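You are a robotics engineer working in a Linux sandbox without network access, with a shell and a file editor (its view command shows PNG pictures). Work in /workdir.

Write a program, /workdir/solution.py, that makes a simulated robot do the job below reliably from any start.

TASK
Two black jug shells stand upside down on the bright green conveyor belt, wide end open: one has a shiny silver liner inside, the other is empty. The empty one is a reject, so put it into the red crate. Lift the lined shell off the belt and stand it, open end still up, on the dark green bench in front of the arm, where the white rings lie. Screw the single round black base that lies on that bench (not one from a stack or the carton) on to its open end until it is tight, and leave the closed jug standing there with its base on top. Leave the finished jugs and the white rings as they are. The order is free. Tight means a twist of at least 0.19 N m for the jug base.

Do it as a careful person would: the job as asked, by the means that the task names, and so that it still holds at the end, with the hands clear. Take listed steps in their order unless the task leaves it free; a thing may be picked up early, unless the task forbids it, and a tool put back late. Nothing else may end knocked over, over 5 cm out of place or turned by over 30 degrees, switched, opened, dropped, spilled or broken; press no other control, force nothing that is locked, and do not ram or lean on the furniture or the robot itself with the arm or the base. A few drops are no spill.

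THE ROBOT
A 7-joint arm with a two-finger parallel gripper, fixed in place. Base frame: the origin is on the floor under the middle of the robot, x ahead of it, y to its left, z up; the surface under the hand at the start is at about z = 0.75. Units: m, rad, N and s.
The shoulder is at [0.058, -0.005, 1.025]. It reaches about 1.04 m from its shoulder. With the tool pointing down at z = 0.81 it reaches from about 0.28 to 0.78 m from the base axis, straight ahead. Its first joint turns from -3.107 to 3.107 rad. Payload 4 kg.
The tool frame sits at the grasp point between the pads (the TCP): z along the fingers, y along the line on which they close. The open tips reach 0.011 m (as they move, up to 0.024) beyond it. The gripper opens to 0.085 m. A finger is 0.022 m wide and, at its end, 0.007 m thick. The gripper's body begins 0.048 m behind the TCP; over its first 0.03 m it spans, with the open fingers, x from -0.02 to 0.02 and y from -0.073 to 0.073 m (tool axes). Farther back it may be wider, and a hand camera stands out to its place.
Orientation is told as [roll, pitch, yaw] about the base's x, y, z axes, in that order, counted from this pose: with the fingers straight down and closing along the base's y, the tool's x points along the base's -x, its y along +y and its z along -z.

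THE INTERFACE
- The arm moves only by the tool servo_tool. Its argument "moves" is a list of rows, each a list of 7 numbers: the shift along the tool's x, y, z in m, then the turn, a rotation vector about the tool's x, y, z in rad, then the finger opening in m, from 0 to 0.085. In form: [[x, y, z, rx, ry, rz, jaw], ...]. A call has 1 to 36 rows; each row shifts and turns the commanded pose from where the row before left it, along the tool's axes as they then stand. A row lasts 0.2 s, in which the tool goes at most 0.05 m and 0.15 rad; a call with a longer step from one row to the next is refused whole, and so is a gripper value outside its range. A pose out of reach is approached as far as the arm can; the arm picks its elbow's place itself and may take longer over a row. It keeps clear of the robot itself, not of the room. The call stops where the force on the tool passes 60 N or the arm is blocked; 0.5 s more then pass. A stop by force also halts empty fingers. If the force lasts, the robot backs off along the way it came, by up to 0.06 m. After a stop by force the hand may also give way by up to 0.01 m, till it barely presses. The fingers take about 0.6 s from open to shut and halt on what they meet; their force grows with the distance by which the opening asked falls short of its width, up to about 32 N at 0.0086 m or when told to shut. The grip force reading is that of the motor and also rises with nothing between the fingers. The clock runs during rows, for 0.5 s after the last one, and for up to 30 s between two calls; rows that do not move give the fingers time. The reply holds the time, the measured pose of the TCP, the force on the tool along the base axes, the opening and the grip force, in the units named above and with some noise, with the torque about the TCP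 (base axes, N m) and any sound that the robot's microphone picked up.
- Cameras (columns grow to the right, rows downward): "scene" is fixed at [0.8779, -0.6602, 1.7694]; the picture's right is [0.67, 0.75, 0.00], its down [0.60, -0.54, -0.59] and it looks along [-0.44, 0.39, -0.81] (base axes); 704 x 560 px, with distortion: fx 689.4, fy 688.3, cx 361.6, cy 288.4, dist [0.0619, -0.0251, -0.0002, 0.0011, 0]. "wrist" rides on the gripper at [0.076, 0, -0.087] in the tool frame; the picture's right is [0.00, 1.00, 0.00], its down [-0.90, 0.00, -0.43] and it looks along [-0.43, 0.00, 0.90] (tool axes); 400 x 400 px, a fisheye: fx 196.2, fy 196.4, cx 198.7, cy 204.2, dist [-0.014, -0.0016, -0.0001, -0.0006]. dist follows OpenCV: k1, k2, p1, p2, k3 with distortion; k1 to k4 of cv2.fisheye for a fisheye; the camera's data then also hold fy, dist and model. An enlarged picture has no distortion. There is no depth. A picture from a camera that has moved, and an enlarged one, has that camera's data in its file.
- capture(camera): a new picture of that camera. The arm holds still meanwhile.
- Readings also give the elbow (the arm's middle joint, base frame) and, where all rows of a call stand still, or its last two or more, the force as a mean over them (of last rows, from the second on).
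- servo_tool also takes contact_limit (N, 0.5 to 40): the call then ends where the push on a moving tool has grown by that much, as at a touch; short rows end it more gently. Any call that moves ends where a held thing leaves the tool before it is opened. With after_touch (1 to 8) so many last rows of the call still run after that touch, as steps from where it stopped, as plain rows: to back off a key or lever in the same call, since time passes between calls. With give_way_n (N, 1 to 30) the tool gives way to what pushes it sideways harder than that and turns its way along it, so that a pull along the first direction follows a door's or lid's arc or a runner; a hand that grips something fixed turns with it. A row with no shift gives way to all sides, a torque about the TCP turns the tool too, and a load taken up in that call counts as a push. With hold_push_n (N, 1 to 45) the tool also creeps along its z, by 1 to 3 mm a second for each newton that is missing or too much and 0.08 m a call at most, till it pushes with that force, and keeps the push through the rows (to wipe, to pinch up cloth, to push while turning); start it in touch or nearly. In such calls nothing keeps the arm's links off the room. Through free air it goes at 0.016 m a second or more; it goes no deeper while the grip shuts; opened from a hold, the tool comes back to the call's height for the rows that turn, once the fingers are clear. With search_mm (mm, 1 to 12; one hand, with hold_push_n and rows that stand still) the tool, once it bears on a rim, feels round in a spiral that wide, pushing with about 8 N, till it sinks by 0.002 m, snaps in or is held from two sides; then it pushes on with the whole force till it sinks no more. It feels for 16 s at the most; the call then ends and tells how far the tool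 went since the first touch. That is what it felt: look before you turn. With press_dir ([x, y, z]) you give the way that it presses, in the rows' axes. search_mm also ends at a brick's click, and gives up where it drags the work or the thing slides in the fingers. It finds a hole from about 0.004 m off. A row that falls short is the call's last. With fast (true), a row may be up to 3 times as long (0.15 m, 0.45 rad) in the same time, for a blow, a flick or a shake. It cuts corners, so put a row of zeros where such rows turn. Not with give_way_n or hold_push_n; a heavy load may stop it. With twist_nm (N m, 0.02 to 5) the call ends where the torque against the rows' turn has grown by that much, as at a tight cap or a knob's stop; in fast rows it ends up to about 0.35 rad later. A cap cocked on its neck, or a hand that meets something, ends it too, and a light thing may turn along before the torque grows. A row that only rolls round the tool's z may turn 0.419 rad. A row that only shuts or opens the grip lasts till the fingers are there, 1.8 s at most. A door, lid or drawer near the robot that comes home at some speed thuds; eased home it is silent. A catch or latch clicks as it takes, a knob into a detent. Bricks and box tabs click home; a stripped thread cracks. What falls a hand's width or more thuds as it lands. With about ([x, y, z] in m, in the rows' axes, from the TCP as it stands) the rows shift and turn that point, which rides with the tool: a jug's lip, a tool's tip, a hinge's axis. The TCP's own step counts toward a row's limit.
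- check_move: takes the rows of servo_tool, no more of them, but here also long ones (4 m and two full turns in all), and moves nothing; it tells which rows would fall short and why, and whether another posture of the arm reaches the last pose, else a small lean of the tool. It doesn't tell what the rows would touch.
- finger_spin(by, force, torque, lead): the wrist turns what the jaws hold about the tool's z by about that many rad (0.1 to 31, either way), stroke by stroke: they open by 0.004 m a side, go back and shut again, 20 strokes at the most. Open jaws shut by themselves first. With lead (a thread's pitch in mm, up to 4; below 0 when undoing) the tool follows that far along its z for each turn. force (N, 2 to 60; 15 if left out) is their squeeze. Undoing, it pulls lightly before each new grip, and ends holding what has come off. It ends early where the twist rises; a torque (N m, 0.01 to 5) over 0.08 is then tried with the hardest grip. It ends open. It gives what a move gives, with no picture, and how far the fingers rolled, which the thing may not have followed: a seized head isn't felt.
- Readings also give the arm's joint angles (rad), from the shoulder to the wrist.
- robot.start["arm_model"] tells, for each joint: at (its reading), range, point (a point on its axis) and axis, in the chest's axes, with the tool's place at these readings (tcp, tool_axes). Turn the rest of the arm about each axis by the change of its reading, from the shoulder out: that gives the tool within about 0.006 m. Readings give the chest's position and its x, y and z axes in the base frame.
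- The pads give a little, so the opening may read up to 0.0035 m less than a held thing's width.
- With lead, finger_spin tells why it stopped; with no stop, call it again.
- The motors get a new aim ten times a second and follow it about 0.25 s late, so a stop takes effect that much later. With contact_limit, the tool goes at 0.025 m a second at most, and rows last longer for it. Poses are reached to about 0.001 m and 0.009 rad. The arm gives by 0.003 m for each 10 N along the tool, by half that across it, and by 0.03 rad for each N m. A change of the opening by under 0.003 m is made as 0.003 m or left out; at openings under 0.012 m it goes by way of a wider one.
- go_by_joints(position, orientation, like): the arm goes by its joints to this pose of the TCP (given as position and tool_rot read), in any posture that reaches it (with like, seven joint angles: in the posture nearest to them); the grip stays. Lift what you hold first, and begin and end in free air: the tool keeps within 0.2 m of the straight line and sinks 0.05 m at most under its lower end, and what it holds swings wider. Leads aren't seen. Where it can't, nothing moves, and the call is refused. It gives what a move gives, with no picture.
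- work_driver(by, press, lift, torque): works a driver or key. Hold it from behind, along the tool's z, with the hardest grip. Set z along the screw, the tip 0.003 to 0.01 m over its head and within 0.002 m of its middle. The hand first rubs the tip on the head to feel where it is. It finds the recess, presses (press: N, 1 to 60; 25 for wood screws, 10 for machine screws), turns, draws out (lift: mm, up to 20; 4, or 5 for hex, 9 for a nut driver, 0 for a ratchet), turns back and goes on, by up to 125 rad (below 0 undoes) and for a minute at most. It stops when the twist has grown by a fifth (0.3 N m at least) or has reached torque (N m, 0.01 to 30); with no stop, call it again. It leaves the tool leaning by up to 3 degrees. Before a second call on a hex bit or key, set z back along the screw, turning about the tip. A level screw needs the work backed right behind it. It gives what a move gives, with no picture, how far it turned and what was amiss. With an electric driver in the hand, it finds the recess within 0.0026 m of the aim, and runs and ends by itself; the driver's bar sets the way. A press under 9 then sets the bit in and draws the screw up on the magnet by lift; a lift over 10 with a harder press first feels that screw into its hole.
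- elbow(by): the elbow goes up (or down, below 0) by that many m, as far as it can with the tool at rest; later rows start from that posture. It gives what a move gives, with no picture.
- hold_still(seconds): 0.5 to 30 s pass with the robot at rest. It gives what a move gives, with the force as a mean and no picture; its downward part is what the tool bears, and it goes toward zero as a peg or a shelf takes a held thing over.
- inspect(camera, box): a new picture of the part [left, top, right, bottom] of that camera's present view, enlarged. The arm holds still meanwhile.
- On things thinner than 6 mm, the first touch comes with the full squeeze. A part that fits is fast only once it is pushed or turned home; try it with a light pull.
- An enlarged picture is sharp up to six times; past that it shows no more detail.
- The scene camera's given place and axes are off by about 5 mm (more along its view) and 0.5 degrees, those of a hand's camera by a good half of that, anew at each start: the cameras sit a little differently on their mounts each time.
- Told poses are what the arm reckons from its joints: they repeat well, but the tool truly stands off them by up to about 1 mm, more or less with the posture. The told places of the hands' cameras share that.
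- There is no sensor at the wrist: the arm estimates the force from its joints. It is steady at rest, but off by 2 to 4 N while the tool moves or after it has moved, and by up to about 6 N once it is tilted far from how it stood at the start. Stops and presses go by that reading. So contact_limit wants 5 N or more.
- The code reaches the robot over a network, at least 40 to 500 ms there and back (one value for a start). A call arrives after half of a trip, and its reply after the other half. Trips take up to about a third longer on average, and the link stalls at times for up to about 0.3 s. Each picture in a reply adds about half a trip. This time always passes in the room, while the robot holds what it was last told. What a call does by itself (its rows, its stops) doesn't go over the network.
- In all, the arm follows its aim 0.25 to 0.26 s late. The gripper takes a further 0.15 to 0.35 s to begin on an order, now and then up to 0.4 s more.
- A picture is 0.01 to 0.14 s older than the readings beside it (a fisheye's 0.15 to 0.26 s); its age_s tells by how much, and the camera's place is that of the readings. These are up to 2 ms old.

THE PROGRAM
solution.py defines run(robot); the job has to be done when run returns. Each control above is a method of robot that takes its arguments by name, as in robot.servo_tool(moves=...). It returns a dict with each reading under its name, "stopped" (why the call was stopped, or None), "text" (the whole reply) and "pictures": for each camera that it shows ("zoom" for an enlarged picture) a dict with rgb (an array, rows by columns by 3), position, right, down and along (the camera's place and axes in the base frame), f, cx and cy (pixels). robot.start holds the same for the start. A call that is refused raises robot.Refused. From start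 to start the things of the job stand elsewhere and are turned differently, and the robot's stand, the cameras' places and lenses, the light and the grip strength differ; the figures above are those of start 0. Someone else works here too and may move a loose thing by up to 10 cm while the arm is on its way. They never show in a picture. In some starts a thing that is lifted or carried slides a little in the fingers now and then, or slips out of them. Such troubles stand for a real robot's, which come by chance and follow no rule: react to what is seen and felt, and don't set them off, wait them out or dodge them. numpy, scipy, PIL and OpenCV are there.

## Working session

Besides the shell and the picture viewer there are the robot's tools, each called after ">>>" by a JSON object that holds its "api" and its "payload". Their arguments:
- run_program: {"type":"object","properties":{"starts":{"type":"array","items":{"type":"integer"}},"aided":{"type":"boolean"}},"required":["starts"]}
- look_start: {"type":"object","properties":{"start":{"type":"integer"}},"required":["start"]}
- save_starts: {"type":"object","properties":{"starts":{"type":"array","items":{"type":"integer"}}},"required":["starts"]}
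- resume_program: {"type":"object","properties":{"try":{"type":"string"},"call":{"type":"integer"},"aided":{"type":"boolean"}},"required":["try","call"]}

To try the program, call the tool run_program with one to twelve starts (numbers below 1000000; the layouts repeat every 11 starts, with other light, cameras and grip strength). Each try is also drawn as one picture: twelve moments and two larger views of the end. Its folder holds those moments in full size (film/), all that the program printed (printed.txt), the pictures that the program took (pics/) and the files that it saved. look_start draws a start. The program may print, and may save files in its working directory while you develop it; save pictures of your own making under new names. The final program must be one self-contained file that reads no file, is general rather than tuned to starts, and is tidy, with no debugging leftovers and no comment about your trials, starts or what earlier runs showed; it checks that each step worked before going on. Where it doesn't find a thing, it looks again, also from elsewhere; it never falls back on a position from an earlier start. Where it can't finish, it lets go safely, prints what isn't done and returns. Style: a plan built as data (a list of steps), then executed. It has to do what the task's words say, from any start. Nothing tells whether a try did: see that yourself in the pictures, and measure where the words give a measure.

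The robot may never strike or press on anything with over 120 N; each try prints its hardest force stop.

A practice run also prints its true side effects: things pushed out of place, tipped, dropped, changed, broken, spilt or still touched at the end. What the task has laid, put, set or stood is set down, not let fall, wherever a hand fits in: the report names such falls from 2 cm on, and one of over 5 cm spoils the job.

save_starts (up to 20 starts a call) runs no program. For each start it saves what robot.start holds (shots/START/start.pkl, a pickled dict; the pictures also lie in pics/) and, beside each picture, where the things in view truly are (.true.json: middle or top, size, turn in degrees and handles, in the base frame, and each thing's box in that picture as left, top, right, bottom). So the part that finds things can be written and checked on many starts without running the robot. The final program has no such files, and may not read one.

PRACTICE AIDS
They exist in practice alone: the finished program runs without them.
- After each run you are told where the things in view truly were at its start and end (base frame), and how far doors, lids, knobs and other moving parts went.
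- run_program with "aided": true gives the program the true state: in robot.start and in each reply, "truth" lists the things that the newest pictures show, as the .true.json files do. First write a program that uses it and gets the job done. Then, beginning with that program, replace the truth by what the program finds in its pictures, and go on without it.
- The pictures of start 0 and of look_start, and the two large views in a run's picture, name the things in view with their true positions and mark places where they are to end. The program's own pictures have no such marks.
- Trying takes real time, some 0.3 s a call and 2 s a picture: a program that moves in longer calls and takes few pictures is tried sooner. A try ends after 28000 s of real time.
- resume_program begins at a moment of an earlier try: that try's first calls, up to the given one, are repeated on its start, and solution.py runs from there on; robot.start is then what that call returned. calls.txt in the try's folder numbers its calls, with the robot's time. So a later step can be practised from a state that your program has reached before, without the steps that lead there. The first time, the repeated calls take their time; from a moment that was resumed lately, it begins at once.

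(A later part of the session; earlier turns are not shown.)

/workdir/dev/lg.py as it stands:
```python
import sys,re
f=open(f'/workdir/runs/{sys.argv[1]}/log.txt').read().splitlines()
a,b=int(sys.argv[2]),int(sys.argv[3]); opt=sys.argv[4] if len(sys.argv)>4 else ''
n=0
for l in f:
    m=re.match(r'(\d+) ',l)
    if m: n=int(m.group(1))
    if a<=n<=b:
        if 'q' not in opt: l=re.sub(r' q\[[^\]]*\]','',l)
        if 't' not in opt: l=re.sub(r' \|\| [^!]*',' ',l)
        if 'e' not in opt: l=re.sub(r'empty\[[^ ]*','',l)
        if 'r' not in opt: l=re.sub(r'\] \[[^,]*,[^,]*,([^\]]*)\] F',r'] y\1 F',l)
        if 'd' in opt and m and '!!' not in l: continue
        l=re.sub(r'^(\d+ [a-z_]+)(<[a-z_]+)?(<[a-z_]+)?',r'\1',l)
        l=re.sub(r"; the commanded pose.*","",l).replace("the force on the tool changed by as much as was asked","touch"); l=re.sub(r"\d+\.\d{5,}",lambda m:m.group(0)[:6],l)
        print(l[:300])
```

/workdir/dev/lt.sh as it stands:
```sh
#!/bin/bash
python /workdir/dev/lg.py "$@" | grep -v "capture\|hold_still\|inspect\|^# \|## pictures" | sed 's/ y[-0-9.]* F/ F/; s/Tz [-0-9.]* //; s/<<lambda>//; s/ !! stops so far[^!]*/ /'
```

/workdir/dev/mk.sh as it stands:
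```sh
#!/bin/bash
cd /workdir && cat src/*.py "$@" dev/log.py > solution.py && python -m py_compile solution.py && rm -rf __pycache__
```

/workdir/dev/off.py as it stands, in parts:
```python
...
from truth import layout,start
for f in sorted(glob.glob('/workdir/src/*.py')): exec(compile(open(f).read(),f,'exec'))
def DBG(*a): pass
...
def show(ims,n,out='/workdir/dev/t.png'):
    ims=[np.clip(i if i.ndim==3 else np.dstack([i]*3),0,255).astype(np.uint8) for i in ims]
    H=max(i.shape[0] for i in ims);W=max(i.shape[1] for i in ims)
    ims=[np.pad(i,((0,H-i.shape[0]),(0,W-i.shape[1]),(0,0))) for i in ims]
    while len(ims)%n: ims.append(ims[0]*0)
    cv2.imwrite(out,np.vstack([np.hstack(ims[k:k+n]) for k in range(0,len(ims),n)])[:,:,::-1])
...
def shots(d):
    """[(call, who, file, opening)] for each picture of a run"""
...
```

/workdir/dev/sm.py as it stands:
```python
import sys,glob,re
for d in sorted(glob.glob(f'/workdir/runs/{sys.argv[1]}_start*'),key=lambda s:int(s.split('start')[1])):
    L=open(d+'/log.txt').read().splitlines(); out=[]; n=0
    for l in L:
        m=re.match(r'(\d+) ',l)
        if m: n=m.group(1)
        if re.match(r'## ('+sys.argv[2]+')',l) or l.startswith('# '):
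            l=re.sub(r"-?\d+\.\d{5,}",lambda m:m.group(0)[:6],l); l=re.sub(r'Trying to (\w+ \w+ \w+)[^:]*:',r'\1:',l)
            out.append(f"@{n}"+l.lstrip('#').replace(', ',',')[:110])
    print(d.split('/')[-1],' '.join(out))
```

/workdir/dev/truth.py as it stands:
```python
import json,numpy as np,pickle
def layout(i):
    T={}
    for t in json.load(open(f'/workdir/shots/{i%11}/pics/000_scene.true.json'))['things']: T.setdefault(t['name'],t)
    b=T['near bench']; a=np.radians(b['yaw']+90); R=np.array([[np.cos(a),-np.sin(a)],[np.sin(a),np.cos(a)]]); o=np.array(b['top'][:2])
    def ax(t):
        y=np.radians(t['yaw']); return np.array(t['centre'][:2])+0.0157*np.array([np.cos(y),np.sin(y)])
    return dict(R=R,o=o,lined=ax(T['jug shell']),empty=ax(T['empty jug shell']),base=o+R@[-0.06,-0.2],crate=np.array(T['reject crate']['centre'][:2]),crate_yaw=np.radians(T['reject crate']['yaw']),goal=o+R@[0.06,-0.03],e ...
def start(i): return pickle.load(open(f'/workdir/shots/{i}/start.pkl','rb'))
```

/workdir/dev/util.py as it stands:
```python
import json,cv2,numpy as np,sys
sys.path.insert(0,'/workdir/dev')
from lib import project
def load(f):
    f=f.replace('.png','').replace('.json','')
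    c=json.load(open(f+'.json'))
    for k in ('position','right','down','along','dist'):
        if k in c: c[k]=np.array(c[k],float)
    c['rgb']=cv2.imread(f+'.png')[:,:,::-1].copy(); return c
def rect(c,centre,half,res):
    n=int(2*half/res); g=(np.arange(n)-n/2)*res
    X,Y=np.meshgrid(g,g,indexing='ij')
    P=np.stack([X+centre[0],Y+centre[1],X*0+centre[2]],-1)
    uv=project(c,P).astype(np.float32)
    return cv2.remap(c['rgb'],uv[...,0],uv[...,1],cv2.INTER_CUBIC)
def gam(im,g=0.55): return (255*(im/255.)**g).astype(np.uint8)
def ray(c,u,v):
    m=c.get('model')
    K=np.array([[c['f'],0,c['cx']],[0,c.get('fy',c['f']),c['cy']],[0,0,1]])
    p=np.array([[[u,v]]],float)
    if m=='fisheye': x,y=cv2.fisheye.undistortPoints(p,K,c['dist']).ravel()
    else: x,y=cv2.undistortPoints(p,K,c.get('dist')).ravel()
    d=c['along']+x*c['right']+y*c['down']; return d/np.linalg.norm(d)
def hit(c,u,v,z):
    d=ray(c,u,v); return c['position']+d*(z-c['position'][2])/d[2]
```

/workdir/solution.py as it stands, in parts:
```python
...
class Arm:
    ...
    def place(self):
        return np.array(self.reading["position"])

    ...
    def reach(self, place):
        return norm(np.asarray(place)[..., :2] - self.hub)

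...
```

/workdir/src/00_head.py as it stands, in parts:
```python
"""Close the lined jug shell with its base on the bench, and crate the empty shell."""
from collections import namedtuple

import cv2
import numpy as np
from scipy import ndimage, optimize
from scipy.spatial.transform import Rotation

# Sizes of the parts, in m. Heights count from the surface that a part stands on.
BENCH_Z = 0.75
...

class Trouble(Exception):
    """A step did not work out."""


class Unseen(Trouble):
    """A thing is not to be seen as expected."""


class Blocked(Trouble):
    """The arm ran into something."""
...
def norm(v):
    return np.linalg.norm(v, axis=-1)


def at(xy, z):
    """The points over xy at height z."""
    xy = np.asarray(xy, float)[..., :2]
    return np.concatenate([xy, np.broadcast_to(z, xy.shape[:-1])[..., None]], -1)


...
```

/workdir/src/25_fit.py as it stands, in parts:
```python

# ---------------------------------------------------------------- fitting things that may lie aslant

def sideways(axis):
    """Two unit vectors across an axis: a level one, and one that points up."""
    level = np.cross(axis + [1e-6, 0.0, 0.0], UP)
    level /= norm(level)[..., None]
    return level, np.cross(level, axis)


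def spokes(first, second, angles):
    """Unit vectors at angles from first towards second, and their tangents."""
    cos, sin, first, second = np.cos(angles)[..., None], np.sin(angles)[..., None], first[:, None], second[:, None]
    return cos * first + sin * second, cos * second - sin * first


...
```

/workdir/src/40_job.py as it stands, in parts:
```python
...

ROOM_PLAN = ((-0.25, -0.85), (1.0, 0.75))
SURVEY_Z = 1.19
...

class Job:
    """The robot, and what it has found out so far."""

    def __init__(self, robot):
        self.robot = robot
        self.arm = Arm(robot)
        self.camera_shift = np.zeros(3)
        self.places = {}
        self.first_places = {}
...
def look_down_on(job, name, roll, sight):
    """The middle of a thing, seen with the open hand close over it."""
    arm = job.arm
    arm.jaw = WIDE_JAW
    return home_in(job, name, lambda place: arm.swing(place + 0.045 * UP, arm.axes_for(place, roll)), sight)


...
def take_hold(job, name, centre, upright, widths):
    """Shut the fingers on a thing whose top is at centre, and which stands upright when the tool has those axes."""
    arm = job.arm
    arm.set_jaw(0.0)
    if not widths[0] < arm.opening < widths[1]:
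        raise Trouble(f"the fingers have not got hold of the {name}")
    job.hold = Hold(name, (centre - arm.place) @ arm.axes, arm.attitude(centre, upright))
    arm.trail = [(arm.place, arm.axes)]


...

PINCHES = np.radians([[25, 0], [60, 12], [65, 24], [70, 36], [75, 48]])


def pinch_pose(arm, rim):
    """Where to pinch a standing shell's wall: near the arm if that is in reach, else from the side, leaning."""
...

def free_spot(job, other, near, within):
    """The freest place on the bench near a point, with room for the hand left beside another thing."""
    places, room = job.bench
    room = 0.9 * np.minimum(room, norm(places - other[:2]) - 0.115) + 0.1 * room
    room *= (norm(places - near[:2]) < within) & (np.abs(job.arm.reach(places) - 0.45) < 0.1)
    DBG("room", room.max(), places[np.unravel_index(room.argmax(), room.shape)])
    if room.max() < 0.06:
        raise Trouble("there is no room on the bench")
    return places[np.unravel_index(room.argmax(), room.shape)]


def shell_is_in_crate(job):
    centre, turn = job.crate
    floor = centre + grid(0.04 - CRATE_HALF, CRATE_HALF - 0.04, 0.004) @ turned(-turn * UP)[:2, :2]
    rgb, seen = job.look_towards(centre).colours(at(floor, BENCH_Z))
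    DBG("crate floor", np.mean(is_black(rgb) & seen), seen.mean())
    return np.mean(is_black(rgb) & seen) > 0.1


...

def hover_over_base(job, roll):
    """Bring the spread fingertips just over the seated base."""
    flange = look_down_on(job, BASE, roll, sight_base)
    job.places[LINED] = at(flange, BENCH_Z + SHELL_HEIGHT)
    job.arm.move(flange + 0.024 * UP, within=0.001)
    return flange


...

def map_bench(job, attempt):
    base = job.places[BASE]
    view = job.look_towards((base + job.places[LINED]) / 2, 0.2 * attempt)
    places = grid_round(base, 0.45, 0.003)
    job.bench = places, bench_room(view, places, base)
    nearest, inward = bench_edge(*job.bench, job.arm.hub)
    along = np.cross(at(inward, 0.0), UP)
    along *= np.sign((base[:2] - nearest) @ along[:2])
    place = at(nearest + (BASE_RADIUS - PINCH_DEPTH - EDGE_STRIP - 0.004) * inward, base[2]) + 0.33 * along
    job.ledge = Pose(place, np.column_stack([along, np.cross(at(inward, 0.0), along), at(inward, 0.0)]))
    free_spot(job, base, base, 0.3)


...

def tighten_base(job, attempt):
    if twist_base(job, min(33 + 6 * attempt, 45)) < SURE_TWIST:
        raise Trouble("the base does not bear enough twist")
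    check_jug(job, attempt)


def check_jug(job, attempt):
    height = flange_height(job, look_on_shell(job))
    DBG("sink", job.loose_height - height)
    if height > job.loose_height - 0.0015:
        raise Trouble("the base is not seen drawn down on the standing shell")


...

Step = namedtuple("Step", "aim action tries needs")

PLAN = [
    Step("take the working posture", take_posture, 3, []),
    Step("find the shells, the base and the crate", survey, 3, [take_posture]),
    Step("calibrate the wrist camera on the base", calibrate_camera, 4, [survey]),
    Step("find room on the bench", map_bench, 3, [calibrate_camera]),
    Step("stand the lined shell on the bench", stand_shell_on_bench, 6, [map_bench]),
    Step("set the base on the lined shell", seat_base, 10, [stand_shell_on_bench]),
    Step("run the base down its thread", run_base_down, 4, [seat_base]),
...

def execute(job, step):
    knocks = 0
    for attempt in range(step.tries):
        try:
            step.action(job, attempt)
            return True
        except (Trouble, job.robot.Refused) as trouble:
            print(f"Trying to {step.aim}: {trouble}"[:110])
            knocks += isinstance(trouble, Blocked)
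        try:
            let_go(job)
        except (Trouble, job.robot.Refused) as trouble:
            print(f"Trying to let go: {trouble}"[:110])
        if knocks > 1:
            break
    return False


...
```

```bash
cd /workdir && python dev/sm.py 038 'outline|laid|jutting'; grep "pinch_base\|lay_base" runs/038_start139/log.txt | grep " o 0.01" | sed 's/ t[0-9.]* / /; s/q\[[^]]*\]//; s/Tz [-0-9.]*//' | cut -c1-260; cat > /tmp/a.py <<'E'
exec(open('/workdir/dev/off.py').read())
ims=[]
for r in ('037_start128','037_start133','038_start139','038_start133'):
  s=[s for s in shots(r) if s[1].startswith('look<lay_base')][-1]
  im=cv2.imread(s[2])[:,:,::-1]
  ims.append(cv2.resize(255*(im/255.)**0.7,None,fx=1.25,fy=1.25))
show(ims,2)
E
python /tmp/a.py
```

```text
038_start133 @66 jutting [(array([ 0.2376,-0.330]),0.7076)] [0.2317,-0.3301,0.7619] @74 outline [1.3740,0.8783] @74 outline [0.8252] @76 laid [-0.0002,0.0006,0.0004] [0.3864,-0.1247,0.9524]
038_start139 @66 jutting [(array([ 0.0015,-0.407]),0.7112)] [-0.0025,-0.4054,0.7625] @74 outline [1.4531,1.1541] @74 outline [1.7785] @76 laid [-0.0009,-0.0001,-0.0006] [0.2246,-0.3905,0.953]
69 set_jaw<take_hold<pinch_base [2] [-0.0475,-0.3616,0.7577] [-1.566,0.0,0.778] F[2.1,1.8,2.2]  o 0.0158 27.7  || empty[0.689,-0.353,0.848]113/0 jug s[0.248,-0.381,0.845]-74/0 jug b[-0.002,-0.405,0.759]-134/0 jug b[-0.408,-0.329,0.497]-1/0
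70 pinch_base<lay_base_on_shell<seat_base [6] [-0.0438,-0.3623,0.9008] [-1.569,0.002,0.786] F[2.9,-0.6,0.8]  o 0.0155 28.0  || empty[0.689,-0.353,0.848]113/0 jug s[0.248,-0.381,0.845]-74/0 jug b[0.002,-0.405,0.902]-134/0
71 lay_base_on_shell<seat_base [6] [0.0139,-0.3852,1.0227] [-1.574,0.004,1.386] F[3.1,-0.9,3.2]  o 0.0155 27.9  || empty[0.689,-0.353,0.848]113/0 jug s[0.248,-0.381,0.845]-74/0 jug b[0.076,-0.395,1.023]-99/0
72 move<lay_base_on_shell<seat_base [6] [0.1638,-0.3809,1.0227] [-1.569,-0.004,1.384] F[1.6,-1.4,3.6]  o 0.0155 27.7  || empty[0.689,-0.353,0.848]113/0 jug s[0.248,-0.381,0.845]-74/0 jug b[0.226,-0.39,1.023]-99/1
73 look<lay_base_on_shell<seat_base hold_still[0.5] [0.163,-0.381,1.0227] [-1.569,-0.002,1.384] F[1.5,-1.5,3.5]  o 0.0155 28.4  || empty[0.689,-0.353,0.848]113/0 jug s[0.248,-0.381,0.845]-74/0 jug b[0.225,-0.39,1.023]-99/1
75 feel<lay_base_on_shell<seat_base [14,7.0] [0.1637,-0.3811,0.9556] [-1.569,-0.004,1.384] F[4.0,-2.0,5.7]  o 0.0155 27.3  || empty[0.689,-0.353,0.848]113/0 jug s[0.248,-0.381,0.845]-74/0 jug b[0.226,-0.39,0.956]-99/1
76 feel<lay_base_on_shell<seat_base [5,7.0] [0.1626,-0.3807,0.9474] [-1.579,0.0,1.393] F[3.8,-2.4,8.2]  o 0.0155 28.0  || empty[0.689,-0.353,0.848]113/0 jug s[0.248,-0.381,0.845]-74/0 jug b[0.225,-0.389,0.948]-99/0
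```

View /workdir/dev/t.png

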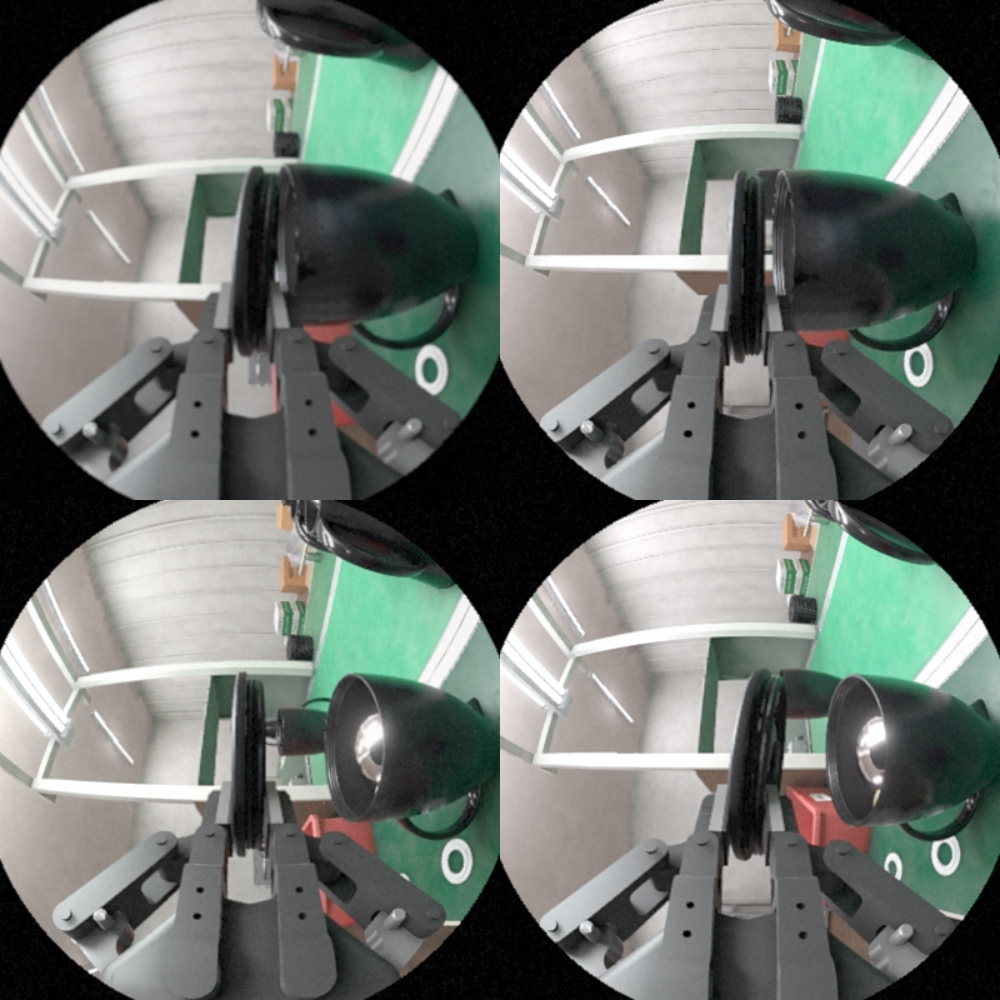

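```bash
cd /workdir && awk '$1>=69 && $1<=80' runs/038_start133/log.txt | grep -v capture | python -c "
import sys,re
for l in sys.stdin:
    print(l.split()[0],l.split()[1][:12],re.findall(r't[0-9.]+ (\[[^]]*\])',l),re.findall(r' o \S+',l),re.findall(r'jug b\S+',l)[:1],re.findall(r'jug s\S+',l))"; dev/lt.sh 037_start131 44 58 | cut -c1-140;  dev/lt.sh 037_start134 150 172 | cut -c1-140
```

```text
69 set_jaw<take ['[0.1704,-0.3297,0.7581]'] [' o 0.0161'] ['jug b[0.232,-0.331,0.758]-90/0'] ['jug s[0.393,-0.096,0.845]-25/0']
70 pinch_base<l ['[0.1718,-0.3295,0.8994]'] [' o 0.0177'] ['jug b[0.233,-0.331,0.887]-91/13'] ['jug s[0.393,-0.096,0.845]-25/0']
71 lay_base_on_ ['[0.2517,-0.2859,1.0227]'] [' o 0.0177'] ['jug b[0.295,-0.243,1.01]-44/13'] ['jug s[0.393,-0.096,0.845]-25/0']
72 move<lay_bas ['[0.3442,-0.1698,1.0235]'] [' o 0.0177'] ['jug b[0.387,-0.126,1.011]-44/13'] ['jug s[0.393,-0.096,0.845]-25/0']
73 look<lay_bas ['[0.344,-0.1703,1.0233]'] [' o 0.0177'] ['jug b[0.387,-0.127,1.011]-44/13'] ['jug s[0.393,-0.096,0.845]-25/0']
75 feel<lay_bas ['[0.3445,-0.1682,0.956]'] [' o 0.0168'] ['jug b[0.389,-0.124,0.949]-44/7'] ['jug s[0.393,-0.096,0.845]-25/0']
76 feel<lay_bas ['[0.3435,-0.1684,0.9484]'] [' o 0.0161'] ['jug b[0.389,-0.124,0.948]-45/1'] ['jug s[0.393,-0.096,0.845]-25/0']
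77 set_jaw<rele ['[0.3435,-0.1685,0.9484]'] [' o 0.0481'] ['jug b[0.389,-0.124,0.948]-45/0'] ['jug s[0.393,-0.096,0.845]-25/0']
78 ease_off<rel ['[0.3149,-0.1976,0.9458]'] [' o 0.0481'] ['jug b[0.389,-0.124,0.948]-45/0'] ['jug s[0.393,-0.096,0.845]-25/0']
79 lay_base_on_ ['[0.4091,-0.1034,1.02]'] [' o 0.0481'] ['jug b[0.389,-0.124,0.948]-45/0'] ['jug s[0.393,-0.096,0.845]-25/0']
80 swing<measur ['[0.4068,-0.1036,1.0124]'] [' o 0.0849'] ['jug b[0.389,-0.124,0.948]-45/0'] ['jug s[0.393,-0.096,0.845]-25/0']
44 move [4] t70.1 [0.4393,-0.1475,1.0203] F[0.1,-1.1,0.1] o 0.0239 0.1
45 move<home_in [3] t71.3 [0.5318,-0.1803,1.0188] F[-0.6,-2.7,-0.1] o 0.0239 0.0
## rim [0.4633, -0.2015] 0.8028 [0.4623, -0.2017, 0.9398] 0.9222
48 swing [21] t77.5 [0.3498,-0.4007,0.8251] F[-0.2,-0.2,-0.1] o 0.0851 0.0
51 swing [11] t81.5 [0.3478,-0.4005,0.8259] F[-0.9,-0.7,0.8] o 0.0851 0.1
## measured [0.3484, -0.4007, 0.761] 1.4132 0.7793
54 move [8] t86.0 [0.3488,-0.4009,0.7934] F[0.3,-1.4,0.1] o 0.0304 0.1
55 feel [11,7.0] t88.6 [0.3493,-0.4013,0.7894] F[-0.8,0.5,2.2] o 0.0304 0.1 !! stopped in row 10: touch
## recess 0.0 [0.0009, -0.0006, 0.0054]
56 move [1] t89.3 [0.3479,-0.4,0.7917] F[-1.0,-0.7,0.2] o 0.0304 0.1
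57 move [1] t90.1 [0.3477,-0.4004,0.7936] F[-0.6,-0.4,0.7] o 0.0304 0.1
58 move [1] t90.9 [0.3482,-0.3988,0.7925] F[-0.6,-0.5,2.3] o 0.0304 0.0
150 swing [22] t261.6 [0.675,0.0833,0.9932] F[0.5,1.4,2.6] o 0.0234 0.2
## rim [0.725, 0.115] 0.6201 [0.7253, 0.1191, 0.9419] 0.5722
153 move [1] t263.9 [0.6746,0.0834,0.976] F[0.9,-0.1,0.8] o 0.0234 0.0
154 feel [14,9.0] t267.4 [0.6753,0.0838,0.9097] F[-1.9,-1.3,-1.5] o 0.0234 0.0
155 set_jaw [2] t268.9 [0.6751,0.0839,0.9094] F[-2.3,-0.9,-2.1] o 0.0032 32.7
156 move [6] t270.7 [0.6751,0.0841,0.9352] F[-0.9,2.4,-1.4] o 0.0032 33.4
## in hand [-0.0032, 0.0, 0.0012] 0.3056 0.0032
159 move [8] t274.6 [0.6102,-0.0413,0.9361] F[0.4,0.6,-2.5] o 0.0038 33.2
160 crate_shell [14] t278.2 [0.3305,0.2435,1.1071] F[0.0,0.4,-1.1] o 0.0035 33.0
## crate (np.float32(0.3964), (array([0.35, 0.3 ]), np.float64(1.5707)))
163 move [1] t280.6 [0.3306,0.2423,1.1087] F[-0.8,0.5,-3.0] o 0.0035 33.0
164 feel [36,7.0] t288.4 [0.3304,0.2428,0.9461] F[-0.7,-1.5,-0.7] o 0.0035 32.8 !! stopped in row 35: touch
## set down [0.0004, 0.0006, 0.0348]
165 set_jaw [2] t289.8 [0.3304,0.2428,0.9461] F[-0.4,-1.2,-1.0] o 0.0241 0.2
166 move [4] t291.3 [0.3307,0.243,1.0198] F[1.3,1.9,0.7] o 0.0241 0.1
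167 swing [7] t293.3 [0.2538,0.3037,1.1903] F[0.2,0.1,1.6] o 0.0241 0.0
## crate floor 0.3249 1.0
170 swing [20] t300.3 [0.4574,-0.2111,1.014] F[0.8,-0.2,-0.4] o 0.0851 0.1
```

```bash
cd /workdir && python - <<'E'
import re
p='src/40_job.py'; s=open(p).read()
a=s.index('def free_spot'); b=s.index('def shell_is_in_crate')
s=s[:a]+'''def free_spot(job):
    """The freest place on the bench near the base, with room for the hand left beside the base and the ledge."""
    places, room = job.bench
    from_base, from_ledge = norm(places - job.places[BASE][:2]), norm(places - job.ledge.place[:2])
    room = 0.9 * np.minimum(room, np.minimum(from_base - 0.115, from_ledge - 0.1)) + 0.1 * room
    room *= (from_base < 0.3) & (np.abs(job.arm.reach(places) - 0.45) < 0.1)
    DBG("room", room.max(), places[np.unravel_index(room.argmax(), room.shape)])
    if room.max() < 0.06:
        raise Trouble("there is no room on the bench")
    return places[np.unravel_index(room.argmax(), room.shape)]


'''+s[b:]
s=s.replace('free_spot(job, base, base, 0.3)','free_spot(job)')
s=s.replace('Unseen(','Trouble(')
s=s.replace('seat_base, 10,','seat_base, 7,').replace('[:110]','')
s=s.replace('''def hover_over_base(job, roll):
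    """Bring the spread fingertips just over the seated base."""
    flange = look_down_on(job, BASE, roll, sight_base)
    job.places[LINED] = at(flange, BENCH_Z + SHELL_HEIGHT)
    job.arm.move''','''def find_jug(job, roll):
    """The middle of the base that sits on the lined shell."""
    flange = look_down_on(job, BASE, roll, sight_base)
    job.places[LINED] = at(flange, BENCH_Z + SHELL_HEIGHT)
    return flange


def hover_over_base(job, roll):
    """Bring the spread fingertips just over the seated base."""
    flange = find_jug(job, roll)
    job.arm.move''')
s=s.replace('''def check_jug(job, attempt):
''','''def check_jug(job, attempt):
    """See that the base sits level on the standing shell, and lower than it did while loose."""
    if attempt:
        find_jug(job, job.arm.roll)
''')
for name,doc in [('survey','Look over the whole workplace, from other places at each attempt.'),
                 ('map_bench','Find the bare part of the bench, and a ledge: a place at its edge where a level hand can get at the base.'),
                 ('seat_base','Bring the base on to the shell and into its opening; after a miss, go on from where the base is.'),
                 ('tighten_base','Twist the base tight, with a harder push at each attempt.')]:
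    s=s.replace(f'def {name}(job, attempt):\n',f'def {name}(job, attempt):\n    """{doc}"""\n')
s=s.replace('def execute(job, step):\n','def execute(job, step):\n    """Try a step till it works, letting go safely after each miss; a second knock ends it."""\n')
# constants go to the head
a=s.index('ROOM_PLAN ='); b=s.index('class Job')
s=s[:a]+s[b:]
open(p,'w').write(s)

p='src/00_head.py'; s=open(p).read()
a=s.index('# Sizes of the parts'); b=s.index('class Trouble')
s=s[:a]+'''# Sizes of the parts, in m. Profiles list radius and height over the surface that the part stands on.
BENCH_Z = 0.75
BELT_Z = 0.753
EDGE_STRIP = 0.008
SHELL_HEIGHT = 0.19
RIM_RADIUS = 0.0613
BASE_RADIUS = 0.0635
BASE_HEIGHT = 0.016
FLANGE_HEIGHT = 0.011
SEATED_FLANGE = 0.0044
RECESS_RADIUS = 0.0268
HEXAGON_WIDTH = 0.0262
PAD_WIDTH = 0.033
CRATE_HALF = np.array([0.18, 0.13])
CRATE_HEIGHT = 0.14
SHELL_PROFILE = np.array([[0.036, 0.0], [0.039, 0.02], [0.046, 0.04], [0.052, 0.06], [0.057, 0.08], [0.061, 0.1],
                          [0.063, 0.12], [0.0645, 0.145], [0.064, 0.17], [0.0625, 0.19]])
HANDLE_PROFILE = np.array([[0.066, 0.014], [0.078, 0.022], [0.087, 0.035], [0.091, 0.048], [0.091, 0.062],
                           [0.089, 0.078], [0.085, 0.094], [0.078, 0.11]])
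BASE_PROFILE = np.array([[0.06, 0.003], [0.06, 0.006], [0.0635, 0.01]])

# The robot, in m and rad.
SHOULDER_Z = 1.025
FULL_STRETCH = 0.715
HAND_LENGTH = 0.298
WRIST_RANGE = 2.6
CAMERA_OUT = 0.076
CAMERA_BACK = 0.087

# How the work is done: heights, clearances and finger openings in m, the twist in N m.
ROOM_PLAN = ((-0.25, -0.85), (1.0, 0.75))
SURVEY_Z = 1.19
TURNING_Z = 1.06
CLEAR_Z = 1.02
FREE_REACH = 0.42
CARRY_LIFT = 0.025
SAG_ROOM = 0.075
OVER_SEAT = 0.011
PINCH_DEPTH = 0.026
SCREW_GRIP = 0.023
PINCH_JAW = 0.024
LEVEL_JAW = 0.048
WIDE_JAW = 0.085
SURE_TWIST = 0.25

# Ways to pinch a shell's wall, best first: how far round the rim from the arm's side, and how far the hand leans.
PINCHES = np.radians([[25, 0], [60, 12], [65, 24], [70, 36], [75, 48]])

UP = np.array([0.0, 0.0, 1.0])
LINED, EMPTY, BASE = "lined shell", "empty shell", "base"

Hold = namedtuple("Hold", "name offset attitude")
Pose = namedtuple("Pose", "place axes")
Step = namedtuple("Step", "aim action tries needs")


'''+s[b:]
s=s.replace('''class Unseen(Trouble):
    """A thing is not to be seen as expected."""


''','')
s=s.replace('''"""Close the lined jug shell with its base on the bench, and crate the empty shell."""''','''"""Close the lined jug shell with its base on the bench, and crate the empty shell.

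The shells and the base are wider than the gripper opens. So a shell is pinched by its wall, and the base is slid
over the bench's edge, pinched by its rim, and turned on by the spread fingertips pressing on its top.
PLAN, at the end of the file, lists the steps.
"""''')
open(p,'w').write(s.rstrip('\n')+'\n')

for p in ('src/20_find.py','src/40_job.py'):
    s=open(p).read()
    s=re.sub(r'\bPROFILE\b','SHELL_PROFILE',s); s=re.sub(r'\bHANDLE\b','HANDLE_PROFILE',s)
    s=s.replace('PINCHES = np.radians([[25, 0], [60, 12], [65, 24], [70, 36], [75, 48]])\n\n\n','')
    s=s.replace('Step = namedtuple("Step", "aim action tries needs")\n\n','')
    open(p,'w').write(s)
p='src/25_fit.py'; s=open(p).read()
a=s.index('def sideways'); b=s.index('def spokes'); s=s[:a]+s[b:]
s=s.replace('fitting things that may lie aslant','measuring the base')
open(p,'w').write(s)
import glob
for p in sorted(glob.glob('src/*.py'))[1:]:
    s=open(p).read(); open(p,'w').write('\n\n'+s.strip('\n')+'\n')
E
cat > dev/final.sh <<'E'
#!/bin/bash
cd /workdir && cat src/*.py | grep -v '^ *DBG(' > solution.py
python - <<'P'
import ast,re,builtins
s=open('/workdir/solution.py').read(); t=ast.parse(s)
names=[n.name for n in ast.walk(t) if isinstance(n,(ast.FunctionDef,ast.ClassDef))]+[x.id for n in t.body if isinstance(n,ast.Assign) for x in ast.walk(n.targets[0]) if isinstance(x,ast.Name)]
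print('unused',[n for n in names if len(re.findall(r'\b'+n+r'\b',s))<2])
stored={n.id for n in ast.walk(t) if isinstance(n,ast.Name) and isinstance(n.ctx,ast.Store)}|{a.arg for a in ast.walk(t) if isinstance(a,ast.arg)}|set(names)|{a.asname or a.name for a in ast.walk(t) if isinstance(a,ast.alias)}|set(dir(builtins))
print('undefined',{n.id for n in ast.walk(t) if isinstance(n,ast.Name)}-stored)
for f in ast.walk(t):
    if isinstance(f,ast.FunctionDef):
        st={n.id for n in ast.walk(f) if isinstance(n,ast.Name) and isinstance(n.ctx,ast.Store)}|{a.arg for a in f.args.args}; ld={n.id for n in ast.walk(f) if isinstance(n,ast.Name) and isinstance(n.ctx,ast.Load)}
        if st-ld-{'_','self'}: print(f.name,'unused',st-ld-{'_','self'})
print('long',[i+1 for i,l in enumerate(s.splitlines()) if len(l)>120],'lines',len(s.splitlines()),'blank runs',len(re.findall(r'\n{4,}',s)))
P
E
chmod +x dev/final.sh; dev/final.sh
```

```text
unused []
undefined {'trouble'}
stand_shell_on_bench unused {'attempt'}
stand_clear unused {'attempt'}
long [] lines 1189 blank runs 0
```

```bash
cd /workdir && cp -r src dev/old/src_e && sed -n 1,125p solution.py | tail -62; grep -n "^# ---" solution.py; dev/mk.sh
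```

```text
Hold = namedtuple("Hold", "name offset attitude")
Pose = namedtuple("Pose", "place axes")
Step = namedtuple("Step", "aim action tries needs")


class Trouble(Exception):
    """A step did not work out."""


class Blocked(Trouble):
    """The arm ran into something."""


def wrap(angle, period=2 * np.pi):
    return (angle + period / 2) % period - period / 2


def unit(angle):
    return np.stack([np.cos(angle), np.sin(angle)], -1)


def bearing(v):
    return np.arctan2(v[..., 1], v[..., 0])


def norm(v):
    return np.linalg.norm(v, axis=-1)


def at(xy, z):
    """The points over xy at height z."""
    xy = np.asarray(xy, float)[..., :2]
    return np.concatenate([xy, np.broadcast_to(z, xy.shape[:-1])[..., None]], -1)


def turned(vector):
    return Rotation.from_rotvec(vector).as_matrix()


def pointing_down(facing):
    """The tool's axes with the fingers down and the camera's side facing that way."""
    return turned(facing * UP) @ np.diag([1.0, -1.0, -1.0])


def tip_length(opening):
    """How far the fingertips reach beyond the tool's point."""
    return np.interp(opening, [0.0, 0.03, 0.06, 0.085], [0.024, 0.0235, 0.019, 0.011])


# ---------------------------------------------------------------- pictures

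class View:
    """A picture with its camera, read at points of the room."""

    def __init__(self, picture, hand=None, shift=0.0):
        self.camera = picture
        self.rgb = np.asarray(picture["rgb"], np.float32)
        self.eye = np.asarray(picture["position"], float) + shift
        self.axes = np.array([picture["right"], picture["down"], picture["along"]], float).T
        self.hand = hand

114:# ---------------------------------------------------------------- pictures
241:# ---------------------------------------------------------------- finding things
390:# ---------------------------------------------------------------- measuring the base
456:# ---------------------------------------------------------------- the arm
605:# ---------------------------------------------------------------- looking
712:# ---------------------------------------------------------------- holding things
753:# ---------------------------------------------------------------- handling the shells
823:# ---------------------------------------------------------------- handling the base
1007:# ---------------------------------------------------------------- the steps
1147:# ---------------------------------------------------------------- the plan
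```

>>> {"api": "run_program", "payload": {"starts": [140,141,142,143,144,145,146,147,148,149,150,151]}}

```text
start 140: the program ran to its end; ended at 375 s after 207 calls; force stops 0; side effects: none; picture: runs/039_start140/film.png
truly, at the start (base frame, m): empty jug shell middle [0.644, -0.381, 0.848], turned -135.0 degrees; reject crate middle [0.536, -0.013, 0.82], turned -132.0 degrees; jug shell middle [0.498, -0.52, 0.848], turned 15.0 degrees; near bench top [0.183, -0.395, 0.75], turned -135.0 degrees; silicone seal ring middle [0.277, -0.162, 0.752], turned -115.0 degrees
truly, at the end (base frame, m): empty jug shell middle [0.545, 0.007, 0.849], turned -101.0 degrees; reject crate middle [0.536, -0.013, 0.82], turned -132.0 degrees; jug shell middle [0.19, -0.402, 0.845], turned 179.0 degrees; jug base middle [0.174, -0.402, 0.938], turned 132.0 degrees; pressure screw middle [0.174, -0.402, 0.938], turned to 0.4 degrees (shut 0.0, open 900.0); silicone seal ring middle [0.277, -0.162, 0.752], turned -115.0 degrees; silicone seal ring middle [0.378, -0.333, 0.752], turned -95.0 degrees
truly, parts that move: pressure screw turns from 0 (shut) to 900 (open) degrees: 0 at the start, 0 to 0.4 on the way, 0.4 at the end
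Trying to stand the lined shell on the bench: the lined shell has slid down in the fingers

start 141: the program ran to its end; ended at 378 s after 232 calls; force stops 0; side effects: none; picture: runs/039_start141/film.png
truly, at the start (base frame, m): empty jug shell middle [0.725, 0.136, 0.848], turned -90.0 degrees; reject crate middle [0.426, 0.304, 0.82], turned -86.0 degrees; jug shell middle [0.72, -0.065, 0.848], turned 60.0 degrees; near bench top [0.408, -0.2, 0.75], turned -90.0 degrees; jug base middle [0.348, -0.4, 0.758], turned -90.0 degrees; pressure screw middle [0.348, -0.4, 0.758], turned to 0.0 degrees (shut 0.0, open 900.0); silicone seal ring middle [0.682, -0.368, 0.925], turned 68.0 degrees; silicone seal ring middle [0.34, -0.115, 0.752], turned -90.0 degrees; vacuum jug middle [0.668, -0.36, 0.855], turned -31.0 degrees; jug stopper middle [0.405, -0.593, 0.786], turned -90.0 degrees; jug stopper middle [0.433, -0.629, 0.8], turned -90.0 degrees; silicone seal ring middle [0.68, -0.515, 0.925], turned 105.0 degrees; vacuum jug's liner middle [0.682, -0.368, 0.847], turned 68.0 degrees
truly, at the end (base frame, m): empty jug shell middle [0.415, 0.325, 0.849], turned -56.0 degrees; reject crate middle [0.426, 0.304, 0.82], turned -86.0 degrees; jug shell middle [0.457, -0.2, 0.845], turned -87.0 degrees; near bench top [0.408, -0.2, 0.75], turned -90.0 degrees; jug base middle [0.458, -0.216, 0.938], turned -113.0 degrees; pressure screw middle [0.458, -0.216, 0.938], turned to 0.1 degrees (shut 0.0, open 900.0); silicone seal ring middle [0.503, -0.018, 0.752], turned -50.0 degrees
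truly, parts that move: pressure screw turns from 0 (shut) to 900 (open) degrees: 0 at the start, 0 to 0.5 on the way, 0.1 at the end
Trying to set the base on the lined shell: the base does not sit level in the shell
Trying to set the base on the lined shell: the base does not sit level in the shell

start 142: the program ran to its end; ended at 316 s after 179 calls; force stops 0; side effects: none; picture: runs/039_start142/film.png
truly, at the start (base frame, m): empty jug shell middle [0.698, 0.135, 0.848], turned 2.0 degrees; reject crate middle [0.41, 0.27, 0.82], turned -90.0 degrees; jug shell middle [0.72, -0.065, 0.848], turned 60.0 degrees; near bench top [0.408, -0.2, 0.75], turned -90.0 degrees
truly, at the end (base frame, m): empty jug shell middle [0.395, 0.263, 0.849], turned 29.0 degrees; reject crate middle [0.41, 0.27, 0.82], turned -90.0 degrees; jug shell middle [0.458, -0.196, 0.845], turned -72.0 degrees; near bench top [0.408, -0.2, 0.75], turned -90.0 degrees; jug base middle [0.463, -0.211, 0.938], turned -105.0 degrees; pressure screw middle [0.463, -0.211, 0.938], turned to 0.3 degrees (shut 0.0, open 900.0); silicone seal ring middle [0.503, -0.018, 0.752], turned -50.0 degrees
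truly, parts that move: pressure screw turns from 0 (shut) to 900 (open) degrees: 0 at the start, 0 to 0.3 on the way, 0.3 at the end

start 143: the program ran to its end; ended at 331 s after 176 calls; force stops 0; side effects: none; picture: runs/039_start143/film.png
truly, at the start (base frame, m): empty jug shell middle [0.68, -0.346, 0.848], turned -135.0 degrees; reject crate middle [0.537, 0.018, 0.82], turned -142.0 degrees; jug shell middle [0.534, -0.484, 0.848], turned 15.0 degrees; near bench top [0.218, -0.359, 0.75], turned -135.0 degrees; silicone seal ring middle [0.313, -0.126, 0.752], turned -115.0 degrees
truly, at the end (base frame, m): empty jug shell middle [0.539, 0.038, 0.849], turned -101.0 degrees; reject crate middle [0.537, 0.018, 0.82], turned -142.0 degrees; jug shell middle [0.253, -0.39, 0.845], turned -124.0 degrees; jug base middle [0.244, -0.403, 0.938], turned -153.0 degrees; pressure screw middle [0.244, -0.403, 0.938], turned to 0.3 degrees (shut 0.0, open 900.0); silicone seal ring middle [0.313, -0.126, 0.752], turned -115.0 degrees
truly, parts that move: pressure screw turns from 0 (shut) to 900 (open) degrees: 0 at the start, 0 to 0.3 on the way, 0.3 at the end; pressure screw turns from 0 (shut) to 900 (open) degrees: 0 at the start, 0 to 0 on the way, 0 at the end; pressure screw turns from 0 (shut) to 900 (open) degrees: 0 at the start, 0 to 0 on the way, 0 at the end

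start 144: the program ran to its end; ended at 394 s after 188 calls; force stops 0; side effects: none; picture: runs/039_start144/film.png
truly, at the start (base frame, m): empty jug shell middle [0.675, 0.236, 0.848], turned -90.0 degrees; reject crate middle [0.332, 0.404, 0.82], turned 69.0 degrees; jug shell middle [0.67, 0.035, 0.848], turned 60.0 degrees; near bench top [0.358, -0.1, 0.75], turned -90.0 degrees
truly, at the end (base frame, m): empty jug shell middle [0.323, 0.423, 0.849], turned -65.0 degrees; reject crate middle [0.332, 0.404, 0.82], turned 69.0 degrees; jug shell middle [0.419, -0.091, 0.845], turned -89.0 degrees; jug base middle [0.42, -0.107, 0.938], turned -106.0 degrees; pressure screw middle [0.42, -0.107, 0.938], turned to 0.0 degrees (shut 0.0, open 900.0); silicone seal ring middle [0.453, 0.082, 0.752], turned -50.0 degrees
truly, parts that move: pressure screw turns from 0 (shut) to 900 (open) degrees: 0 at the start, 0 to 0 on the way, 0 at the end; pressure screw turns from 0 (shut) to 900 (open) degrees: 0 at the start, 0 to 0 on the way, 0 at the end; pressure screw turns from 0 (shut) to 900 (open) degrees: 0 at the start, 0 to 0 on the way, 0 at the end

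start 145: the program ran to its end; ended at 359 s after 180 calls; force stops 0; side effects: none; picture: runs/039_start145/film.png
truly, at the start (base frame, m): empty jug shell middle [0.725, 0.136, 0.848], turned -90.0 degrees; reject crate middle [0.346, 0.302, 0.82], turned 89.0 degrees; jug shell middle [0.72, -0.065, 0.848], turned 60.0 degrees; near bench top [0.408, -0.2, 0.75], turned -90.0 degrees; silicone seal ring middle [0.31, 0.031, 0.752], turned -70.0 degrees
truly, at the end (base frame, m): empty jug shell middle [0.344, 0.234, 0.849], turned -52.0 degrees; reject crate middle [0.346, 0.302, 0.82], turned 89.0 degrees; jug shell middle [0.465, -0.193, 0.845], turned -84.0 degrees; near bench top [0.408, -0.2, 0.75], turned -90.0 degrees; jug base middle [0.467, -0.209, 0.938], turned -111.0 degrees; pressure screw middle [0.467, -0.209, 0.938], turned to 0.1 degrees (shut 0.0, open 900.0); silicone seal ring middle [0.503, -0.018, 0.752], turned -50.0 degrees
truly, parts that move: pressure screw turns from 0 (shut) to 900 (open) degrees: 0 at the start, 0 to 0.1 on the way, 0.1 at the end

start 146: the program ran to its end; ended at 755 s after 397 calls; force stops 0; side effects: none; picture: runs/039_start146/film.png
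truly, at the start (base frame, m): empty jug shell middle [0.675, 0.236, 0.848], turned -90.0 degrees; reject crate middle [0.305, 0.45, 0.82], turned 90.0 degrees; jug shell middle [0.67, 0.035, 0.848], turned 60.0 degrees; near bench top [0.358, -0.1, 0.75], turned -90.0 degrees; silicone seal ring middle [0.632, -0.268, 0.925], turned 68.0 degrees
truly, at the end (base frame, m): empty jug shell middle [0.743, 0.102, 0.805], turned -82.0 degrees; reject crate middle [0.305, 0.45, 0.82], turned 90.0 degrees; jug shell middle [0.394, -0.092, 0.845], turned -22.0 degrees; jug shell's liner middle [0.409, -0.098, 0.852], turned 178.0 degrees; silicone seal ring middle [0.453, 0.082, 0.752], turned -50.0 degrees
truly, parts that move: pressure screw turns from 0 (shut) to 900 (open) degrees: 0 at the start, 0 to 1.4 on the way, 1.4 at the end; pressure screw turns from 0 (shut) to 900 (open) degrees: 0 at the start, 0 to 1.1 on the way, 1.1 at the end; pressure screw turns from 0 (shut) to 900 (open) degrees: 0 at the start, 0 to 0 on the way, 0 at the end; pressure screw turns from 0 (shut) to 900 (open) degrees: 0 at the start, 0 to 0 on the way, 0 at the end; pressure screw turns from 0 (shut) to 900 (open) degrees: 0.8 at the start, 0.8 to 1.3 on the way, 1.2 at the end; pressure screw turns from 0 (shut) to 900 (open) degrees: 0.8 at the start, 0.8 to 0.8 on the way, 0.8 at the end; pressure screw turns from 0 (shut) to 900 (open) degrees: 0.8 at the start, 0.8 to 1.4 on the way, 1.4 at the end; pressure screw turns from 0 (shut) to 900 (open) degrees: 1.1 at the start, 1.1 to 1.2 on the way, 1.2 at the end
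Trying to set the base on the lined shell: the base is not over the shell
Trying to set the base on the lined shell: the base is not over the shell
Trying to set the base on the lined shell: the base is not over the shell
Trying to set the base on the lined shell: the fingers do not get down beside the base's screw
Trying to set the base on the lined shell: the base is not over the shell
Trying to set the base on the lined shell: the base is not over the shell
Trying to set the base on the lined shell: the base is not over the shell
Not done: set the base on the lined shell
Not done: run the base down its thread
Not done: screw the base tight
Trying to put the empty shell into the crate: stopped in row 4: the held thing left the tool
Trying to put the empty shell into the crate: the arm does not reach the place
Trying to put the empty shell into the crate: the arm does not reach the place
Not done: put the empty shell into the crate
Not done: see that the closed jug still stands

start 147: the program ran to its end; ended at 346 s after 177 calls; force stops 0; side effects: none; picture: runs/039_start147/film.png
truly, at the start (base frame, m): empty jug shell middle [0.725, 0.136, 0.848], turned -90.0 degrees; reject crate middle [0.392, 0.277, 0.82], turned 83.0 degrees; jug shell middle [0.72, -0.065, 0.848], turned 60.0 degrees; near bench top [0.408, -0.2, 0.75], turned -90.0 degrees; silicone seal ring middle [0.31, 0.031, 0.752], turned -70.0 degrees
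truly, at the end (base frame, m): empty jug shell middle [0.381, 0.295, 0.849], turned -58.0 degrees; reject crate middle [0.392, 0.277, 0.82], turned 83.0 degrees; jug shell middle [0.469, -0.198, 0.845], turned -97.0 degrees; near bench top [0.408, -0.2, 0.75], turned -90.0 degrees; jug base middle [0.467, -0.214, 0.938], turned -123.0 degrees; pressure screw middle [0.467, -0.214, 0.938], turned to 1.1 degrees (shut 0.0, open 900.0); silicone seal ring middle [0.503, -0.018, 0.752], turned -50.0 degrees
truly, parts that move: pressure screw turns from 0 (shut) to 900 (open) degrees: 0 at the start, 0 to 1.1 on the way, 1.1 at the end

start 148: the program ran to its end; ended at 583 s after 320 calls; force stops 0; side effects: empty shell was dragged, not carried; picture: runs/039_start148/film.png
truly, at the start (base frame, m): empty jug shell middle [0.678, -0.335, 0.848], turned -39.0 degrees; reject crate middle [0.586, 0.031, 0.82], turned 47.0 degrees; jug shell middle [0.534, -0.484, 0.848], turned 15.0 degrees; near bench top [0.218, -0.359, 0.75], turned -135.0 degrees
truly, at the end (base frame, m): empty jug shell middle [0.748, -0.346, 0.848], turned -29.0 degrees; reject crate middle [0.586, 0.031, 0.82], turned 47.0 degrees; jug shell middle [0.226, -0.375, 0.845], turned -130.0 degrees; jug base middle [0.216, -0.388, 0.938], turned -163.0 degrees; pressure screw middle [0.216, -0.388, 0.938], turned to 0.5 degrees (shut 0.0, open 900.0)
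truly, parts that move: pressure screw turns from 0 (shut) to 900 (open) degrees: 0 at the start, 0 to 0.5 on the way, 0.5 at the end; pressure screw turns from 0 (shut) to 900 (open) degrees: 0.4 at the start, 0.4 to 0.4 on the way, 0.4 at the end; pressure screw turns from 0 (shut) to 900 (open) degrees: 0 at the start, 0 to 0 on the way, 0 at the end
Trying to put the empty shell into the crate: the empty shell cannot be pinned down
Trying to put the empty shell into the crate: the empty shell cannot be pinned down
Trying to put the empty shell into the crate: the empty shell cannot be pinned down
Not done: put the empty shell into the crate

start 149: the program ran to its end; ended at 330 s after 218 calls; force stops 0; side effects: none; picture: runs/039_start149/film.png
truly, at the start (base frame, m): empty jug shell middle [0.68, -0.346, 0.848], turned -135.0 degrees; reject crate middle [0.565, -0.008, 0.82], turned 60.0 degrees; jug shell middle [0.534, -0.484, 0.848], turned 15.0 degrees; near bench top [0.218, -0.359, 0.75], turned -135.0 degrees; silicone seal ring middle [0.23, -0.252, 0.752], turned -135.0 degrees; silicone seal ring middle [0.293, -0.672, 0.925], turned 23.0 degrees
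truly, at the end (base frame, m): empty jug shell middle [0.643, -0.501, 0.805], turned -141.0 degrees; reject crate middle [0.565, -0.008, 0.82], turned 60.0 degrees; jug shell middle [0.258, -0.397, 0.845], turned -142.0 degrees; near bench top [0.218, -0.359, 0.75], turned -135.0 degrees; jug base middle [0.246, -0.407, 0.938], turned -164.0 degrees; pressure screw middle [0.246, -0.407, 0.938], turned to 0.0 degrees (shut 0.0, open 900.0); silicone seal ring middle [0.313, -0.126, 0.752], turned -115.0 degrees; silicone seal ring middle [0.414, -0.297, 0.752], turned -95.0 degrees
truly, parts that move: pressure screw turns from 0 (shut) to 900 (open) degrees: 0 at the start, 0 to 0 on the way, 0 at the end; pressure screw turns from 0 (shut) to 900 (open) degrees: 0 at the start, 0 to 0 on the way, 0 at the end; pressure screw turns from 0 (shut) to 900 (open) degrees: 0 at the start, 0 to 0 on the way, 0 at the end
Trying to put the empty shell into the crate: stopped in row 4: the held thing left the tool
Trying to put the empty shell into the crate: the fingers met the shell's rim
Trying to put the empty shell into the crate: the fingers met the shell's rim
Not done: put the empty shell into the crate

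start 150: the program ran to its end; ended at 333 s after 178 calls; force stops 0; side effects: none; picture: runs/039_start150/film.png
truly, at the start (base frame, m): empty jug shell middle [0.689, -0.353, 0.848], turned 113.0 degrees; reject crate middle [0.523, 0.021, 0.82], turned 50.0 degrees; jug shell middle [0.534, -0.484, 0.848], turned 15.0 degrees; near bench top [0.218, -0.359, 0.75], turned -135.0 degrees; jug base middle [0.034, -0.458, 0.758], turned -135.0 degrees; pressure screw middle [0.034, -0.458, 0.758], turned to 0.0 degrees (shut 0.0, open 900.0); silicone seal ring middle [0.23, -0.252, 0.752], turned -135.0 degrees; silicone seal ring middle [0.293, -0.672, 0.925], turned 23.0 degrees; vacuum jug middle [0.289, -0.656, 0.855], turned -76.0 degrees
truly, at the end (base frame, m): empty jug shell middle [0.54, 0.012, 0.849], turned 144.0 degrees; reject crate middle [0.523, 0.021, 0.82], turned 50.0 degrees; jug shell middle [0.26, -0.39, 0.845], turned -127.0 degrees; near bench top [0.218, -0.359, 0.75], turned -135.0 degrees; jug base middle [0.25, -0.403, 0.938], turned -151.0 degrees; pressure screw middle [0.25, -0.403, 0.938], turned to 0.3 degrees (shut 0.0, open 900.0); silicone seal ring middle [0.313, -0.126, 0.752], turned -115.0 degrees; silicone seal ring middle [0.414, -0.297, 0.752], turned -95.0 degrees
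truly, parts that move: pressure screw turns from 0 (shut) to 900 (open) degrees: 0 at the start, 0 to 0.3 on the way, 0.3 at the end; pressure screw turns from 0 (shut) to 900 (open) degrees: 0 at the start, 0 to 0 on the way, 0 at the end; pressure screw turns from 0 (shut) to 900 (open) degrees: 0 at the start, 0 to 0 on the way, 0 at the end

start 151: the program ran to its end; ended at 375 s after 189 calls; force stops 0; side effects: none; picture: runs/039_start151/film.png
truly, at the start (base frame, m): empty jug shell middle [0.644, -0.381, 0.848], turned -135.0 degrees; reject crate middle [0.536, -0.013, 0.82], turned -132.0 degrees; jug shell middle [0.498, -0.52, 0.848], turned 15.0 degrees; near bench top [0.183, -0.395, 0.75], turned -135.0 degrees; silicone seal ring middle [0.277, -0.162, 0.752], turned -115.0 degrees
truly, at the end (base frame, m): empty jug shell middle [0.542, 0.0, 0.849], turned -101.0 degrees; reject crate middle [0.536, -0.013, 0.82], turned -132.0 degrees; jug shell middle [0.227, -0.429, 0.845], turned -153.0 degrees; near bench top [0.183, -0.395, 0.75], turned -135.0 degrees; jug base middle [0.213, -0.437, 0.938], turned -176.0 degrees; pressure screw middle [0.213, -0.437, 0.938], turned to 0.4 degrees (shut 0.0, open 900.0); silicone seal ring middle [0.277, -0.162, 0.752], turned -115.0 degrees
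truly, parts that move: pressure screw turns from 0 (shut) to 900 (open) degrees: 0 at the start, 0 to 0.4 on the way, 0.4 at the end
```

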